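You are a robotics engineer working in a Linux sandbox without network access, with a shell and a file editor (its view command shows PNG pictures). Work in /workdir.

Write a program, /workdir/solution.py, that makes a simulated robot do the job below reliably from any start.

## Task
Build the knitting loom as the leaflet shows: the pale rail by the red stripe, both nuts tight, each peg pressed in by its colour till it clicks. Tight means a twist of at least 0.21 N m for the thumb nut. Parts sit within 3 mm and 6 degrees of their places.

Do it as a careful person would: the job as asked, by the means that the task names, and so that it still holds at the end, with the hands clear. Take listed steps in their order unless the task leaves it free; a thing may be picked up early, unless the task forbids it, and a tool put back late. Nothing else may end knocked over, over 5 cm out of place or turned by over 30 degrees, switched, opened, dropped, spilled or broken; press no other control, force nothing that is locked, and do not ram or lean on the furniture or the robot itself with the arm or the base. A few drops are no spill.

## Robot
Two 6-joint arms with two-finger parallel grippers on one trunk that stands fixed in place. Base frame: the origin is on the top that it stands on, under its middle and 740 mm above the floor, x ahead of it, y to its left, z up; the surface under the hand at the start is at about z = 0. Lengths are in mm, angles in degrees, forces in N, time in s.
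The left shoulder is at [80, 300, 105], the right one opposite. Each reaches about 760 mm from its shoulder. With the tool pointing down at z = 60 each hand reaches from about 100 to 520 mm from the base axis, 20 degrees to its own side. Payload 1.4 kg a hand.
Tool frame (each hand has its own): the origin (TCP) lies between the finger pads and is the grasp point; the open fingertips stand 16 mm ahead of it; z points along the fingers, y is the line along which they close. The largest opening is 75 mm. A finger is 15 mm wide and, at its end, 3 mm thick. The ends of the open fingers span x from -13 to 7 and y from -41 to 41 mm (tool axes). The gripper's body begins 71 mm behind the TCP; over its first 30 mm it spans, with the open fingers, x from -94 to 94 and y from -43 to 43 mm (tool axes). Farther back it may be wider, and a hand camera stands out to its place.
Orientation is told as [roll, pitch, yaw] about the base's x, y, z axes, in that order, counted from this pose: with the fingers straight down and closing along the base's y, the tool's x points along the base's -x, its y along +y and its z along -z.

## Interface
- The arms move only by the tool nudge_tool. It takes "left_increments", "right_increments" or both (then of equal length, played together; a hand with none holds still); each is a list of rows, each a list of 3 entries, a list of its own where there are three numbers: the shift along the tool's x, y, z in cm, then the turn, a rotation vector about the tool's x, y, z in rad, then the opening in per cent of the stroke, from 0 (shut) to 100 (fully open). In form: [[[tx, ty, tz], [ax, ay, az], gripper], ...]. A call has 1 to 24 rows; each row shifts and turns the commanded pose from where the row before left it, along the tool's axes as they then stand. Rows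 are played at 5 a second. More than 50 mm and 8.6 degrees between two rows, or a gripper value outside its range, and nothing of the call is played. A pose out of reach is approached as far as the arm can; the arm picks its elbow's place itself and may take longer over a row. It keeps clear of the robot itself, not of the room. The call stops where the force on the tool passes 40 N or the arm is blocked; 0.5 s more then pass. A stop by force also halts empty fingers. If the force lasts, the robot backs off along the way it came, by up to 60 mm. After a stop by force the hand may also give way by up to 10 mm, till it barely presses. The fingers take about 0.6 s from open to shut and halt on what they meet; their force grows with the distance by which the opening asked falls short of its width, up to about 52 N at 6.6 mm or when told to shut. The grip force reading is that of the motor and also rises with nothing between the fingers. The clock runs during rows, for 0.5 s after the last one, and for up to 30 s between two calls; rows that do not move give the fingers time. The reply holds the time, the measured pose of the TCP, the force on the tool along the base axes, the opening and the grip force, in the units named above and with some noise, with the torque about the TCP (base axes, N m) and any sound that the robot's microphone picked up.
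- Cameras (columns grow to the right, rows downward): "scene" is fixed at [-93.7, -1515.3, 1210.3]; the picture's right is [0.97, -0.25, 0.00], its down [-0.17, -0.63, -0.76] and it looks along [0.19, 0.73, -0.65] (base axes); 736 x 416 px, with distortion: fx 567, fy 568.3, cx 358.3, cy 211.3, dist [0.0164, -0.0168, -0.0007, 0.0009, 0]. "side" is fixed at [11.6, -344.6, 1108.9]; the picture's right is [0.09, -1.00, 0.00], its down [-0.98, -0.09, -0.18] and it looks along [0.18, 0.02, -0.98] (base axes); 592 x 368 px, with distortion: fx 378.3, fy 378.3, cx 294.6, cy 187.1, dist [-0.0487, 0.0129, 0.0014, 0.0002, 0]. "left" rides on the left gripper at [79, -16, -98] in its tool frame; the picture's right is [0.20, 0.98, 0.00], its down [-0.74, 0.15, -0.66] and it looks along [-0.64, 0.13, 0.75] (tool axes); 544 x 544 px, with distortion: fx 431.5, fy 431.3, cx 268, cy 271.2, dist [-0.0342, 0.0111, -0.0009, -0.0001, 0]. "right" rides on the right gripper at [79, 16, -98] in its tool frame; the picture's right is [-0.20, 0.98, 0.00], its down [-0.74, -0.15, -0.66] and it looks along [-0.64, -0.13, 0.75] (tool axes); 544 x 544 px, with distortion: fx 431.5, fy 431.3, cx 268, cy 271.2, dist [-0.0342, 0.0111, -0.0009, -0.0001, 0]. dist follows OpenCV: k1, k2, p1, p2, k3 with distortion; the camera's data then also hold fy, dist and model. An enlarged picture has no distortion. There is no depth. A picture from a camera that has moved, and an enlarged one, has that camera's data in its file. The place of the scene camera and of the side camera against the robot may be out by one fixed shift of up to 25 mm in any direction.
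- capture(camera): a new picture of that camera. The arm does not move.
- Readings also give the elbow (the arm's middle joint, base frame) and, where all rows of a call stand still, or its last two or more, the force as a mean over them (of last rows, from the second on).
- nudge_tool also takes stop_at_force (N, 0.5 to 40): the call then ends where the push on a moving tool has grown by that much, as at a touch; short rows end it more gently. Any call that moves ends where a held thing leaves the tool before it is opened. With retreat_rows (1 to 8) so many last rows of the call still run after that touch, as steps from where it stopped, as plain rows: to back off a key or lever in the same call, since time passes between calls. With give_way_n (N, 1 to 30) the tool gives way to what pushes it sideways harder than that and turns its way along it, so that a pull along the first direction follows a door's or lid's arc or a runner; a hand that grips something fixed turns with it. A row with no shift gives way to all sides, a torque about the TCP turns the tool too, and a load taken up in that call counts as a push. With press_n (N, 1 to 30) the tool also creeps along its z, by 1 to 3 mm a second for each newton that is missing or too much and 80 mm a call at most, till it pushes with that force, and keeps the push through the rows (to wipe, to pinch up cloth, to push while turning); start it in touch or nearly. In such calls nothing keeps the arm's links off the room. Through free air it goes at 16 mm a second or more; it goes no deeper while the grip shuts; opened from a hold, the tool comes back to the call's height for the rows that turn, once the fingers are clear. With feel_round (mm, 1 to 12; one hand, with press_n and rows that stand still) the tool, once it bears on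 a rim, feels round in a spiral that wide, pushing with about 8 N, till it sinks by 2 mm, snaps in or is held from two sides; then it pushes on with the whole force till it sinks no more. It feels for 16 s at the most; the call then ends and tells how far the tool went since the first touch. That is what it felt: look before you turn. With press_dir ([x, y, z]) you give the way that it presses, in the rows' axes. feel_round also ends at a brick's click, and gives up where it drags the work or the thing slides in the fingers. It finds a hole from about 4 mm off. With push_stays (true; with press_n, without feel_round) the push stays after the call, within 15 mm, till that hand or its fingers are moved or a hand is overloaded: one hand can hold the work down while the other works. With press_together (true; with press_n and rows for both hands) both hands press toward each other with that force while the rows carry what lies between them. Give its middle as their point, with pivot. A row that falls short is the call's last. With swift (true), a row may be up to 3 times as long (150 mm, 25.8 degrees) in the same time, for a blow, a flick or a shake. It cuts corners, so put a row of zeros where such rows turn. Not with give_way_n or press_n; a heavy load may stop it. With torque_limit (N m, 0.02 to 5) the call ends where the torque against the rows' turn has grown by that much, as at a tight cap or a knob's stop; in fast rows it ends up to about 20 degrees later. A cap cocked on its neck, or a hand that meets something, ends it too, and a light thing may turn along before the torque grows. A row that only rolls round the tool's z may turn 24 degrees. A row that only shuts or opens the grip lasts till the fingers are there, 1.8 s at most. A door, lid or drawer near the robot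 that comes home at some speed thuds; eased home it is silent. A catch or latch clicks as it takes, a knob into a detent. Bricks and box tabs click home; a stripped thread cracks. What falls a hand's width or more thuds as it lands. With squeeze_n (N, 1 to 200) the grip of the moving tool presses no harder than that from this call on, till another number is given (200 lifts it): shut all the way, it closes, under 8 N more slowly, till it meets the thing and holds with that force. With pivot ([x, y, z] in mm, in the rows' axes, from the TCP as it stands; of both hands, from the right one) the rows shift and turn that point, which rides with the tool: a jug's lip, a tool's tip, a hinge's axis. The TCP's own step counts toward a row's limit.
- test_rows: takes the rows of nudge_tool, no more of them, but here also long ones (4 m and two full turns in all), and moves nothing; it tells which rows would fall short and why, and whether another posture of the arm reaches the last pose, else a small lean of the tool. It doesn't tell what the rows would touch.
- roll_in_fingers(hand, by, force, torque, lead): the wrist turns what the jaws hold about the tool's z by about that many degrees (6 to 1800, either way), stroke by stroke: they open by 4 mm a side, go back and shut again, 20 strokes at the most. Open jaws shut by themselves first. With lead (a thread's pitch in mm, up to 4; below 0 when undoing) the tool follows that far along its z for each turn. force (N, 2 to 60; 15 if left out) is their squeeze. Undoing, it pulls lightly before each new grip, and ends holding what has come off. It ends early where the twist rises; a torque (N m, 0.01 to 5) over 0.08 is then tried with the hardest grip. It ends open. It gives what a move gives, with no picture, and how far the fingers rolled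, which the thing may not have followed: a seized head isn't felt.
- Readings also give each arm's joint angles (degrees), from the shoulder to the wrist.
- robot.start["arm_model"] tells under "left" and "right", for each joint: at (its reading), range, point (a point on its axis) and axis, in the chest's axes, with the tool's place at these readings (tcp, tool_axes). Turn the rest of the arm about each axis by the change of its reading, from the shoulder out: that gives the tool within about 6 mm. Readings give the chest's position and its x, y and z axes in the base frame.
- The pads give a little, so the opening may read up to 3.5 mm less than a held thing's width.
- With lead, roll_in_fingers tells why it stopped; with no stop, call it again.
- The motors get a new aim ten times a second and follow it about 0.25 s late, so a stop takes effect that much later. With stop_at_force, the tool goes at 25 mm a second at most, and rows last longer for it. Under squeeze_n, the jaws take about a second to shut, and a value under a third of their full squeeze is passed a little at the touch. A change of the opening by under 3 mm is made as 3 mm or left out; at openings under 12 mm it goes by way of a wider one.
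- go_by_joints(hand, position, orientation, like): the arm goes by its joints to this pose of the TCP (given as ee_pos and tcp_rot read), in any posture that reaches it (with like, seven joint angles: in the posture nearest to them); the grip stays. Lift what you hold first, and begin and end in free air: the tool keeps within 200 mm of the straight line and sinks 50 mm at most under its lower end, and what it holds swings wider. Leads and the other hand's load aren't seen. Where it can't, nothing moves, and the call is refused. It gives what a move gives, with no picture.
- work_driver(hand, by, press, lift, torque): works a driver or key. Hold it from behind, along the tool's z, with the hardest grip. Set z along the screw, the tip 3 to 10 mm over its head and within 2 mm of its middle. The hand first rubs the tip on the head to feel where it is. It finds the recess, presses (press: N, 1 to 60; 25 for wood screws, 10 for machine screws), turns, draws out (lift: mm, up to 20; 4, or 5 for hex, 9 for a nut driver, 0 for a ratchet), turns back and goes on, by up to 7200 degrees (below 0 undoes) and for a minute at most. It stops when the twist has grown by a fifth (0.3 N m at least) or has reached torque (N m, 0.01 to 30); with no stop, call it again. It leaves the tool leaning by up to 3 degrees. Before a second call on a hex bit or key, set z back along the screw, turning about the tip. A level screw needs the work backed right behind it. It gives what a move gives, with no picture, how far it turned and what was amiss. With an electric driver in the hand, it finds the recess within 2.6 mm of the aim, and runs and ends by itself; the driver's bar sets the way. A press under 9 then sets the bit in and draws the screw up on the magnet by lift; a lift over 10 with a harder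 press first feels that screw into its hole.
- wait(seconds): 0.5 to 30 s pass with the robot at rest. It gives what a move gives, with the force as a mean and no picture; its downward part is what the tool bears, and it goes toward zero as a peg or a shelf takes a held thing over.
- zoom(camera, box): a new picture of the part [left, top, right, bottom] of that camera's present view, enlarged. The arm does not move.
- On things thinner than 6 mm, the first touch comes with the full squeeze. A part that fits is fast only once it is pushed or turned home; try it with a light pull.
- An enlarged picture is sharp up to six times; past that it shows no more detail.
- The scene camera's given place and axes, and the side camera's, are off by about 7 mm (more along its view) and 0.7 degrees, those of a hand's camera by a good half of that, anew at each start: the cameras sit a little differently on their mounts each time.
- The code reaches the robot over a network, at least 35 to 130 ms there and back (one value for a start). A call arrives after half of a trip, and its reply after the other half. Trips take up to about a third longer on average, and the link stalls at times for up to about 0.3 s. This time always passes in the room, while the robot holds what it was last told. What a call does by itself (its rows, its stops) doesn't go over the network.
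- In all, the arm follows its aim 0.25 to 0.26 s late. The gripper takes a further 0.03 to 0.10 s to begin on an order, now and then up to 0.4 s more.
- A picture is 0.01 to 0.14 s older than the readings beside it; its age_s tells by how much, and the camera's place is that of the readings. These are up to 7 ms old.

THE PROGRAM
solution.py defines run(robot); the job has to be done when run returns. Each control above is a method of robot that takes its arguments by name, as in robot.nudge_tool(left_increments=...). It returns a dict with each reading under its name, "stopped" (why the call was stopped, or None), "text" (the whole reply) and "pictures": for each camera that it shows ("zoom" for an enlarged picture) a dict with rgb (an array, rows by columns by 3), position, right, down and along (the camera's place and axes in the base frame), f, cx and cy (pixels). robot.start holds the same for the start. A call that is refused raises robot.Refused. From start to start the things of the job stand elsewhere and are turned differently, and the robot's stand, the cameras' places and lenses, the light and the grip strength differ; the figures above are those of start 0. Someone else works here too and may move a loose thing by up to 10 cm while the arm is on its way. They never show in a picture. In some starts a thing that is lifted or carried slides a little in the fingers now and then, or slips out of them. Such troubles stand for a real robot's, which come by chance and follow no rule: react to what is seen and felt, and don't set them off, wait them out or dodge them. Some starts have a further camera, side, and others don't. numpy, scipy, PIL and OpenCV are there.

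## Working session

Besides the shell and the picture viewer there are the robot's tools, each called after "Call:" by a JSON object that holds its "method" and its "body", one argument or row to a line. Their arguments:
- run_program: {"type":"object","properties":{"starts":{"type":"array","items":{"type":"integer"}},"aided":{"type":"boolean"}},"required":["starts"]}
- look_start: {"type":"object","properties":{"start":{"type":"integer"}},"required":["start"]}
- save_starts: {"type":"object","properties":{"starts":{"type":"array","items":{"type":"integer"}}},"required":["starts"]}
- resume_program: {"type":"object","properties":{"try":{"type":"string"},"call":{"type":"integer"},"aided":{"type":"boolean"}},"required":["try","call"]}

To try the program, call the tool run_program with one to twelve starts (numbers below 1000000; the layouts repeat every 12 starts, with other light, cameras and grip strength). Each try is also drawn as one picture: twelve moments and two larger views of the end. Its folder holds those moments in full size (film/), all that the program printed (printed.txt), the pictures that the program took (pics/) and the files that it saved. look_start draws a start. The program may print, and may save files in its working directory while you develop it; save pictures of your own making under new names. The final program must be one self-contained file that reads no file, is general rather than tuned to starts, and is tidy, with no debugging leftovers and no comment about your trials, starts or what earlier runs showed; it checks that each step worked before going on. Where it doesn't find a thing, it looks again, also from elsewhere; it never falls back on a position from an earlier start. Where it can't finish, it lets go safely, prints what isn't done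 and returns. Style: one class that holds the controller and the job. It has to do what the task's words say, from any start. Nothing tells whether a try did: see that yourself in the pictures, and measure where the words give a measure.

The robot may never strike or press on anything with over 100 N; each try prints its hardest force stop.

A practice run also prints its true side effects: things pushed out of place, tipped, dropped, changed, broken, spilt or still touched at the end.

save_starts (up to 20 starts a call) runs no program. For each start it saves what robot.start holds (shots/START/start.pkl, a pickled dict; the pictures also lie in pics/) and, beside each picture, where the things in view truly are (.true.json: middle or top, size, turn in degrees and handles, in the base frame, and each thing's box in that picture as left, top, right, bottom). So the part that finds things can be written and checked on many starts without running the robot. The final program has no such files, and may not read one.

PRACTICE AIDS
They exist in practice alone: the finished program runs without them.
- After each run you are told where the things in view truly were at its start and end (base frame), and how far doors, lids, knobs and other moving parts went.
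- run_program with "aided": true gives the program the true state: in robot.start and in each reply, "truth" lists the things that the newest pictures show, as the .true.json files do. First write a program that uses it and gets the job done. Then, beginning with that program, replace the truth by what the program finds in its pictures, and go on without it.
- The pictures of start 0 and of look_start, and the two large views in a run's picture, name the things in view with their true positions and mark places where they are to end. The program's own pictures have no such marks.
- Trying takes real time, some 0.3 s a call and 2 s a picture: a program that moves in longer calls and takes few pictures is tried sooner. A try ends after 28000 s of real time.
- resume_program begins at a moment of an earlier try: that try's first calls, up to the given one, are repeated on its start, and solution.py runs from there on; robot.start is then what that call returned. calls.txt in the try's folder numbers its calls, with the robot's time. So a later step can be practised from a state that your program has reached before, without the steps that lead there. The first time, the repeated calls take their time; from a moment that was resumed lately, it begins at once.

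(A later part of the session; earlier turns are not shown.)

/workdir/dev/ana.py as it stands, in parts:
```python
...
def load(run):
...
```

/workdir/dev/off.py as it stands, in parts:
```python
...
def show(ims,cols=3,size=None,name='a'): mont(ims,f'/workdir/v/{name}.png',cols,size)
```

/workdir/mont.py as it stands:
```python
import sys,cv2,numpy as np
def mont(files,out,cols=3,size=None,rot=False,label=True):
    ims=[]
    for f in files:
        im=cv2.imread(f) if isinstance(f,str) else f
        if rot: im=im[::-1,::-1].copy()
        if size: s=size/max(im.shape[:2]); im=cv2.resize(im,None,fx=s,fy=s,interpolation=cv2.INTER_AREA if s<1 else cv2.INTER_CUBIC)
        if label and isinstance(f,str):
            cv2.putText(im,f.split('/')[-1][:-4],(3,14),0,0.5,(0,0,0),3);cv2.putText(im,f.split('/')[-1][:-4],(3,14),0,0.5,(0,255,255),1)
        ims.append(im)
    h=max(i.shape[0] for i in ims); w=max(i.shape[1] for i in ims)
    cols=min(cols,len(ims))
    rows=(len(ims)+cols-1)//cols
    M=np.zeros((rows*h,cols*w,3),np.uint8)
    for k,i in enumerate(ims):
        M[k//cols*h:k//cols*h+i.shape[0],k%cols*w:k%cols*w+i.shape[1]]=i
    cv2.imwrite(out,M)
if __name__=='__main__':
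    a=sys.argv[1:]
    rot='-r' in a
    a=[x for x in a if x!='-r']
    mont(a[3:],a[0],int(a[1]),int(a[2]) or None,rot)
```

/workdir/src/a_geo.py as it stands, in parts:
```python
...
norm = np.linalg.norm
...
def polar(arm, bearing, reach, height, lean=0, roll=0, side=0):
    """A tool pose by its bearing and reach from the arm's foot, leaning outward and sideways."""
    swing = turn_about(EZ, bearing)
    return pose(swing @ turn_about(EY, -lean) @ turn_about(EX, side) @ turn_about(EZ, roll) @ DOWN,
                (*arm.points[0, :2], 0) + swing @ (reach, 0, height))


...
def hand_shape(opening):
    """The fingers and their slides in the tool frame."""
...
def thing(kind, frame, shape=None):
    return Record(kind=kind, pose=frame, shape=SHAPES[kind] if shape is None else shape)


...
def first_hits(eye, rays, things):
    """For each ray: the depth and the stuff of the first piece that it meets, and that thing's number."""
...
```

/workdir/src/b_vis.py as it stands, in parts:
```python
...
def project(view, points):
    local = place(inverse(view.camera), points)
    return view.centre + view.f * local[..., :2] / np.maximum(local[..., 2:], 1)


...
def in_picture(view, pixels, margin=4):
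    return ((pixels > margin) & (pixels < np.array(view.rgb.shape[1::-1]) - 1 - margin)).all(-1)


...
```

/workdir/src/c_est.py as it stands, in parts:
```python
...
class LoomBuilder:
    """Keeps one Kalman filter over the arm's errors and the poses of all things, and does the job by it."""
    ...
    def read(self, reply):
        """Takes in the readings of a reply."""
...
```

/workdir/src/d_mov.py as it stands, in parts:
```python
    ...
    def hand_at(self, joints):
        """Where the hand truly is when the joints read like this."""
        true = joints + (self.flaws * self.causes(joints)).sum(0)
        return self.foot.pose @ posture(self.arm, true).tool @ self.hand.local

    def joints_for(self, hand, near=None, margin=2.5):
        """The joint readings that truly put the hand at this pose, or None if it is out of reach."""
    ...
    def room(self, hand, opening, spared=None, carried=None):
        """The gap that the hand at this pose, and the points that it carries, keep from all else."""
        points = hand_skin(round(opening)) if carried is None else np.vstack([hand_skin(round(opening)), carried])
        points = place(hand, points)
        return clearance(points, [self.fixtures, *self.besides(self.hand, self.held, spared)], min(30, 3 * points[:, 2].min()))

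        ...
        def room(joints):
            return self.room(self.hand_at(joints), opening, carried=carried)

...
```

View /workdir/v/a.png

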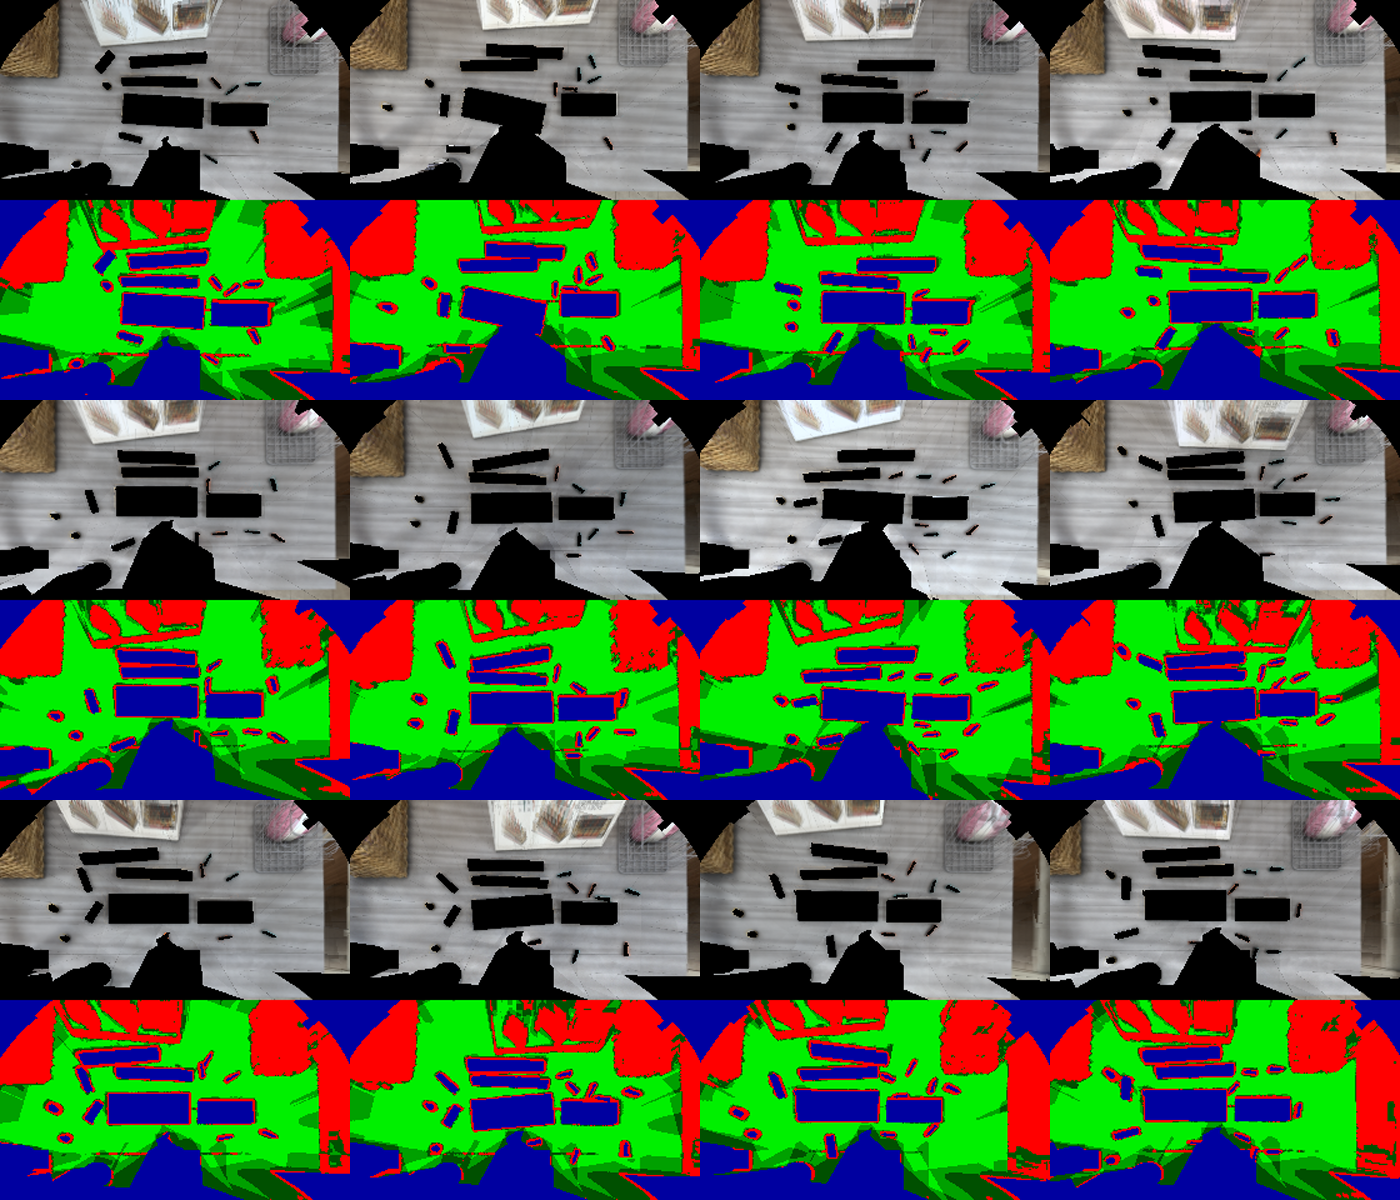

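```bash
cd /workdir/dev && cat > t8.py <<'P'
exec(open('/workdir/dev/off.py').read())
W,D=pickle.load(open('/tmp/off/views3.pk','rb'));L=LoomBuilder.__new__(LoomBuilder);L.__dict__=D
G=np.stack([*np.meshgrid(np.arange(-20,560,10),np.arange(-860,260,10),indexing='ij'),np.full((58,112),7)],-1).astype(float)
def cover(p):
    H=polar(L.arm,*p);q=L.joints_for(H,margin=6)
    if q is None: return None
    w=Record(rgb=W[0].rgb,f=W[0].f,centre=W[0].centre,camera=H@L.camera.local);eye=w.camera[:3,3];d=norm(G-eye,axis=2)
    s=in_picture(w,project(w,G),25)&(d<480)&(eye[2]/d>.55)
    s[s]=first_hits(eye,G[s]-eye,[thing('hand',H,hand_shape(75)),L.fixtures])[0]>1
    return s
P=[(az,170,170,4) for az in (15,45,75)]+[(az,290,235,22) for az in (85,60,35)]+[(az,220,215,14) for az in (15,-15,-45,-75)]+[(az,290,235,22) for az in (-55,-25)]+[(az,170,170,4) for az in (-75,-45,-15)]
P+=[(-15,230,160,2,-80,0),(0,220,140,2,-45,0),(25,220,140,2,45,0),(35,250,160,2,80,0),(25,200,150,25,0,0),(25,220,150,2,0,25),(35,220,150,2,0,-25)]
P2=[(-5,220,140,2,-45),(25,200,150,25),(25,220,150,2,0,25),(35,220,150,2,0,-25),(25,220,140,2,45),(35,250,160,2,80),(20,150,160,4,85),(-30,150,160,4,85),(-75,150,160,4,85)]
P2+=[(-90,170,170,4),(-75,290,235,22),(-50,290,235,22),(-25,290,235,22),(5,220,215,14),(35,290,235,22),(60,290,235,22),(85,290,235,22),(75,170,170,4),(45,170,170,4),(15,170,170,4),(-15,170,170,4),(-50,170,170,4),(-45,160,160,4,-85),(-10,250,160,2,-80),(25,150,160,4,-85)]
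ims=[]
for Q in (P,P2):
    C=[cover(p) for p in Q];print([p for p,c in zip(Q,C) if c is None]);S=sum(c.astype(int) for c in C if c is not None)
    ims.append(cv2.resize(np.array([(0,0,200),(0,200,255),(0,150,0),(0,255,0)],np.uint8)[np.minimum(S,3)][::-1,::-1],None,fx=6,fy=6,interpolation=0))
for p in P2: print(p,L.joints_for(polar(L.arm,*p)),round(L.room(polar(L.arm,*p),75)))
print(L.arm.limits)
show(ims,2)
P
python3 t8.py
```

```text
[(15, 170, 170, 4), (45, 170, 170, 4), (75, 170, 170, 4), (15, 220, 215, 14), (-15, 220, 215, 14), (-45, 220, 215, 14), (-75, 220, 215, 14), (-75, 170, 170, 4), (-45, 170, 170, 4), (-15, 170, 170, 4), (-15, 230, 160, 2, -80, 0), (35, 250, 160, 2, 80, 0), (25, 220, 150, 2, 0, 25), (35, 220, 150, 2, 0, -25)]
[(25, 220, 150, 2, 0, 25), (35, 220, 150, 2, 0, -25), (35, 250, 160, 2, 80), (20, 150, 160, 4, 85), (-30, 150, 160, 4, 85), (-75, 150, 160, 4, 85), (-90, 170, 170, 4), (5, 220, 215, 14), (75, 170, 170, 4), (45, 170, 170, 4), (15, 170, 170, 4), (-15, 170, 170, 4), (-50, 170, 170, 4), (-45, 160, 160, 4, -85), (-10, 250, 160, 2, -80), (25, 150, 160, 4, -85)]
(-5, 220, 140, 2, -45) [-12.1   -5.6  106.84  78.29  92.44  36.99] 30
(25, 200, 150, 25) [ 24.16 -28.84 121.64  63.48  91.69  -1.53] 30
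(25, 220, 150, 2, 0, 25) [  9.41   0.97 101.83  84.16  67.33 -18.02] 30
(35, 220, 150, 2, 0, -25) [ 49.51   0.34 102.04  83.64 116.76  14.89] 30
(25, 220, 140, 2, 45) [ 31.49  -5.56 106.67  78.55  92.05 -39.42] 30
(35, 250, 160, 2, 80) [ 43.87  -3.38 100.18  82.95  92.02 -72.04] 30
(20, 150, 160, 4, 85) None 30
(-30, 150, 160, 4, 85) None 30
(-75, 150, 160, 4, 85) None 30
(-90, 170, 170, 4) [-88.93 -15.74 107.23  85.46  93.19   0.1 ] 30
(-75, 290, 235, 22) [-74.08  -2.18  81.35  79.62  93.37  -0.32] 30
(-50, 290, 235, 22) [-49.33  -1.82  81.28  79.59  93.12  -0.49] 30
(-25, 290, 235, 22) [-24.73  -1.58  81.23  79.57  92.72  -0.76] 30
(5, 220, 215, 14) [  4.66 -10.39  92.83  85.01  92.18  -1.22] 30
(35, 290, 235, 22) [34.19 -1.73 81.26 79.59 91.64 -1.49] 30
(60, 290, 235, 22) [58.89 -2.06 81.32 79.61 91.34 -1.7 ] 30
(85, 290, 235, 22) [83.76 -2.47 81.4  79.64 91.21 -1.78] -11
(75, 170, 170, 4) [ 73.63 -15.61 107.21  85.45  91.55  -2.23] 30
(45, 170, 170, 4) [ 43.92 -15.15 107.14  85.39  91.74  -1.95] 30
(15, 170, 170, 4) [ 14.45 -14.87 107.11  85.35  92.1   -1.45] 30
(-15, 170, 170, 4) [-14.93 -14.83 107.1   85.34  92.52  -0.85] 30
(-50, 170, 170, 4) [-49.28 -15.12 107.14  85.38  92.96  -0.24] 30
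(-45, 160, 160, 4, -85) None 30
(-10, 250, 160, 2, -80) [-19.4   -3.42 100.44  82.54  92.63  69.68] 30
(25, 150, 160, 4, -85) None 30
[[-148.  -88.    2.  -88.    2. -118.]
 [ 173.  118.  175.   88.  178.  118.]]
```

View /workdir/v/a.png

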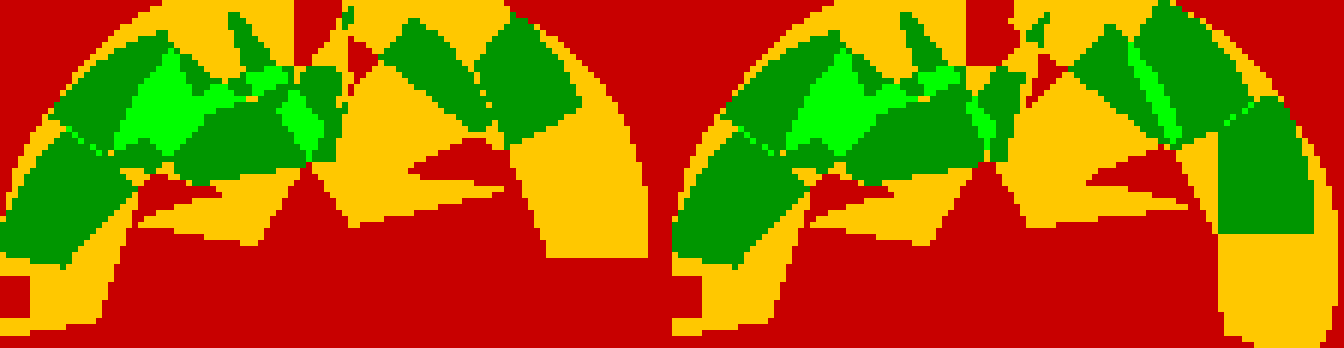

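```bash
cd /workdir/dev && cat > t8.py <<'P'
exec(open('/workdir/dev/off.py').read())
W,D=pickle.load(open('/tmp/off/views3.pk','rb'));L=LoomBuilder.__new__(LoomBuilder);L.__dict__=D
G=np.stack([*np.meshgrid(np.arange(-20,560,10),np.arange(-860,260,10),indexing='ij'),np.full((58,112),7)],-1).astype(float)
def cover(q):
    H=L.hand_at(np.array(q,float))
    w=Record(rgb=W[0].rgb,f=W[0].f,centre=W[0].centre,camera=H@L.camera.local);eye=w.camera[:3,3];d=norm(G-eye,axis=2)
    s=in_picture(w,project(w,G),25)&(d<480)&(eye[2]/d>.55)
    s[s]=first_hits(eye,G[s]-eye,[thing('hand',H,hand_shape(75)),L.fixtures])[0]>1
    return s
NEAR,FAR,LOW,TUCKED=(-15,107,85,90,0),(-5,84,83,90,0),(-5,106,78),(-28,120,85,90)
VIEWS=[(-12,*LOW,90,38),(24,-28,121,63,90,0),(9,1,101,84,66,-17),(50,1,101,84,115,16),(44,*LOW,90,-72),
 (45,*TUCKED,-100),(0,*TUCKED,-110),(-50,*TUCKED,-110),(-75,*NEAR),(-80,*FAR),(-55,*FAR),(-28,*FAR),(0,*FAR),(28,*FAR),(53,*FAR),(77,*FAR),(77,*NEAR),(47,*NEAR),(15,*NEAR),(-15,*NEAR),(-45,*NEAR),(-45,*TUCKED,100),(0,*TUCKED,110),(50,*TUCKED,110)]
S=sum(cover(q).astype(int) for q in VIEWS)
for q in VIEWS: H=L.hand_at(np.array(q,float));print(q,H[:3,3].round(),round(L.room(H,75)))
show([cv2.resize(np.array([(0,0,200),(0,200,255),(0,150,0),(0,255,0)],np.uint8)[np.minimum(S,3)][::-1,::-1],None,fx=6,fy=6,interpolation=0)],2)
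for s in range(12):
    st=pickle.load(open(f'/workdir/shots/{s}/start.pkl','rb'));print(s,st['right_ee_pos'],st['right_joint angles'],st['left_ee_pos'])
P
python3 t8.py
```

```text
(-12, -5, 106, 78, 90, 38) [ 286. -312.  142.] 30
(24, -28, 121, 63, 90, 0) [ 243. -209.  151.] 30
(9, 1, 101, 84, 66, -17) [ 263. -204.  154.] 30
(50, 1, 101, 84, 115, 16) [ 237. -166.  150.] 30
(44, -5, 106, 78, 90, -72) [ 259. -154.  140.] 30
(45, -28, 120, 85, 90, -100) [ 203. -206.  151.] 30
(0, -28, 120, 85, 90, -110) [ 234. -334.  152.] 30
(-50, -28, 120, 85, 90, -110) [ 145. -457.  151.] 30
(-75, -15, 107, 85, 90, 0) [ 111. -466.  170.] 30
(-80, -5, 84, 83, 90, 0) [ 111. -559.  233.] 30
(-55, -5, 84, 83, 90, 0) [ 215. -512.  234.] 30
(-28, -5, 84, 83, 90, 0) [ 294. -417.  235.] 30
(0, -5, 84, 83, 90, 0) [ 321. -292.  235.] 30
(28, -5, 84, 83, 90, 0) [ 287. -169.  234.] 30
(53, -5, 84, 83, 90, 0) [210. -84. 233.] 30
(77, -5, 84, 83, 90, 0) [109. -40. 232.] 20
(77, -15, 107, 85, 90, 0) [  89. -129.  169.] 24
(47, -15, 107, 85, 90, 0) [ 170. -167.  170.] 30
(15, -15, 107, 85, 90, 0) [ 224. -247.  171.] 30
(-15, -15, 107, 85, 90, 0) [ 228. -337.  171.] 30
(-45, -15, 107, 85, 90, 0) [ 186. -417.  170.] 30
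(-45, -28, 120, 85, 90, 100) [ 214. -384.  155.] 30
(0, -28, 120, 85, 90, 110) [ 235. -251.  156.] 30
(50, -28, 120, 85, 90, 110) [ 135. -133.  154.] 30
0 [399.5, -297.0, 130.8] [0.2, 24.8, 0.0, 72.9, 81.9, 89.6, 0.7] [397.6, 296.4, 148.9]
1 [157.1, -537.1, 131.4] [-59.0, 1.4, 0.0, 101.9, 77.2, 90.4, -58.4] [398.7, 296.9, 131.6]
2 [399.3, -296.7, 130.7] [0.2, 24.8, 0.0, 72.9, 81.9, 89.5, 0.8] [399.4, 297.3, 130.4]
3 [157.0, -537.0, 131.1] [-59.0, 1.3, 0.0, 102.1, 77.2, 90.5, -58.5] [399.5, 296.9, 130.6]
4 [399.2, -296.9, 130.4] [0.2, 24.9, 0.0, 72.9, 81.9, 89.6, 0.6] [399.6, 296.1, 130.3]
5 [399.5, -297.1, 130.7] [0.2, 24.8, 0.0, 72.9, 81.8, 89.6, 0.7] [399.6, 297.6, 130.1]
6 [399.2, -296.8, 130.6] [0.2, 24.8, 0.0, 72.9, 81.9, 89.6, 0.7] [397.6, 296.8, 131.7]
7 [399.4, -297.0, 130.2] [0.2, 24.9, 0.0, 72.9, 81.9, 89.6, 0.8] [399.3, 297.1, 130.3]
8 [399.3, -296.4, 130.7] [0.3, 24.8, 0.0, 72.9, 81.9, 89.5, 0.7] [399.3, 296.7, 136.1]
9 [399.3, -296.3, 130.6] [0.3, 24.8, 0.0, 72.9, 81.9, 89.5, 0.8] [308.3, 296.4, 125.2]
10 [157.2, -536.6, 130.9] [-59.0, 1.3, 0.0, 102.1, 77.2, 90.4, -58.4] [307.6, 297.2, 139.5]
11 [399.7, -296.9, 130.6] [0.2, 24.8, 0.0, 72.9, 81.8, 89.6, 0.6] [307.7, 296.9, 141.3]
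```

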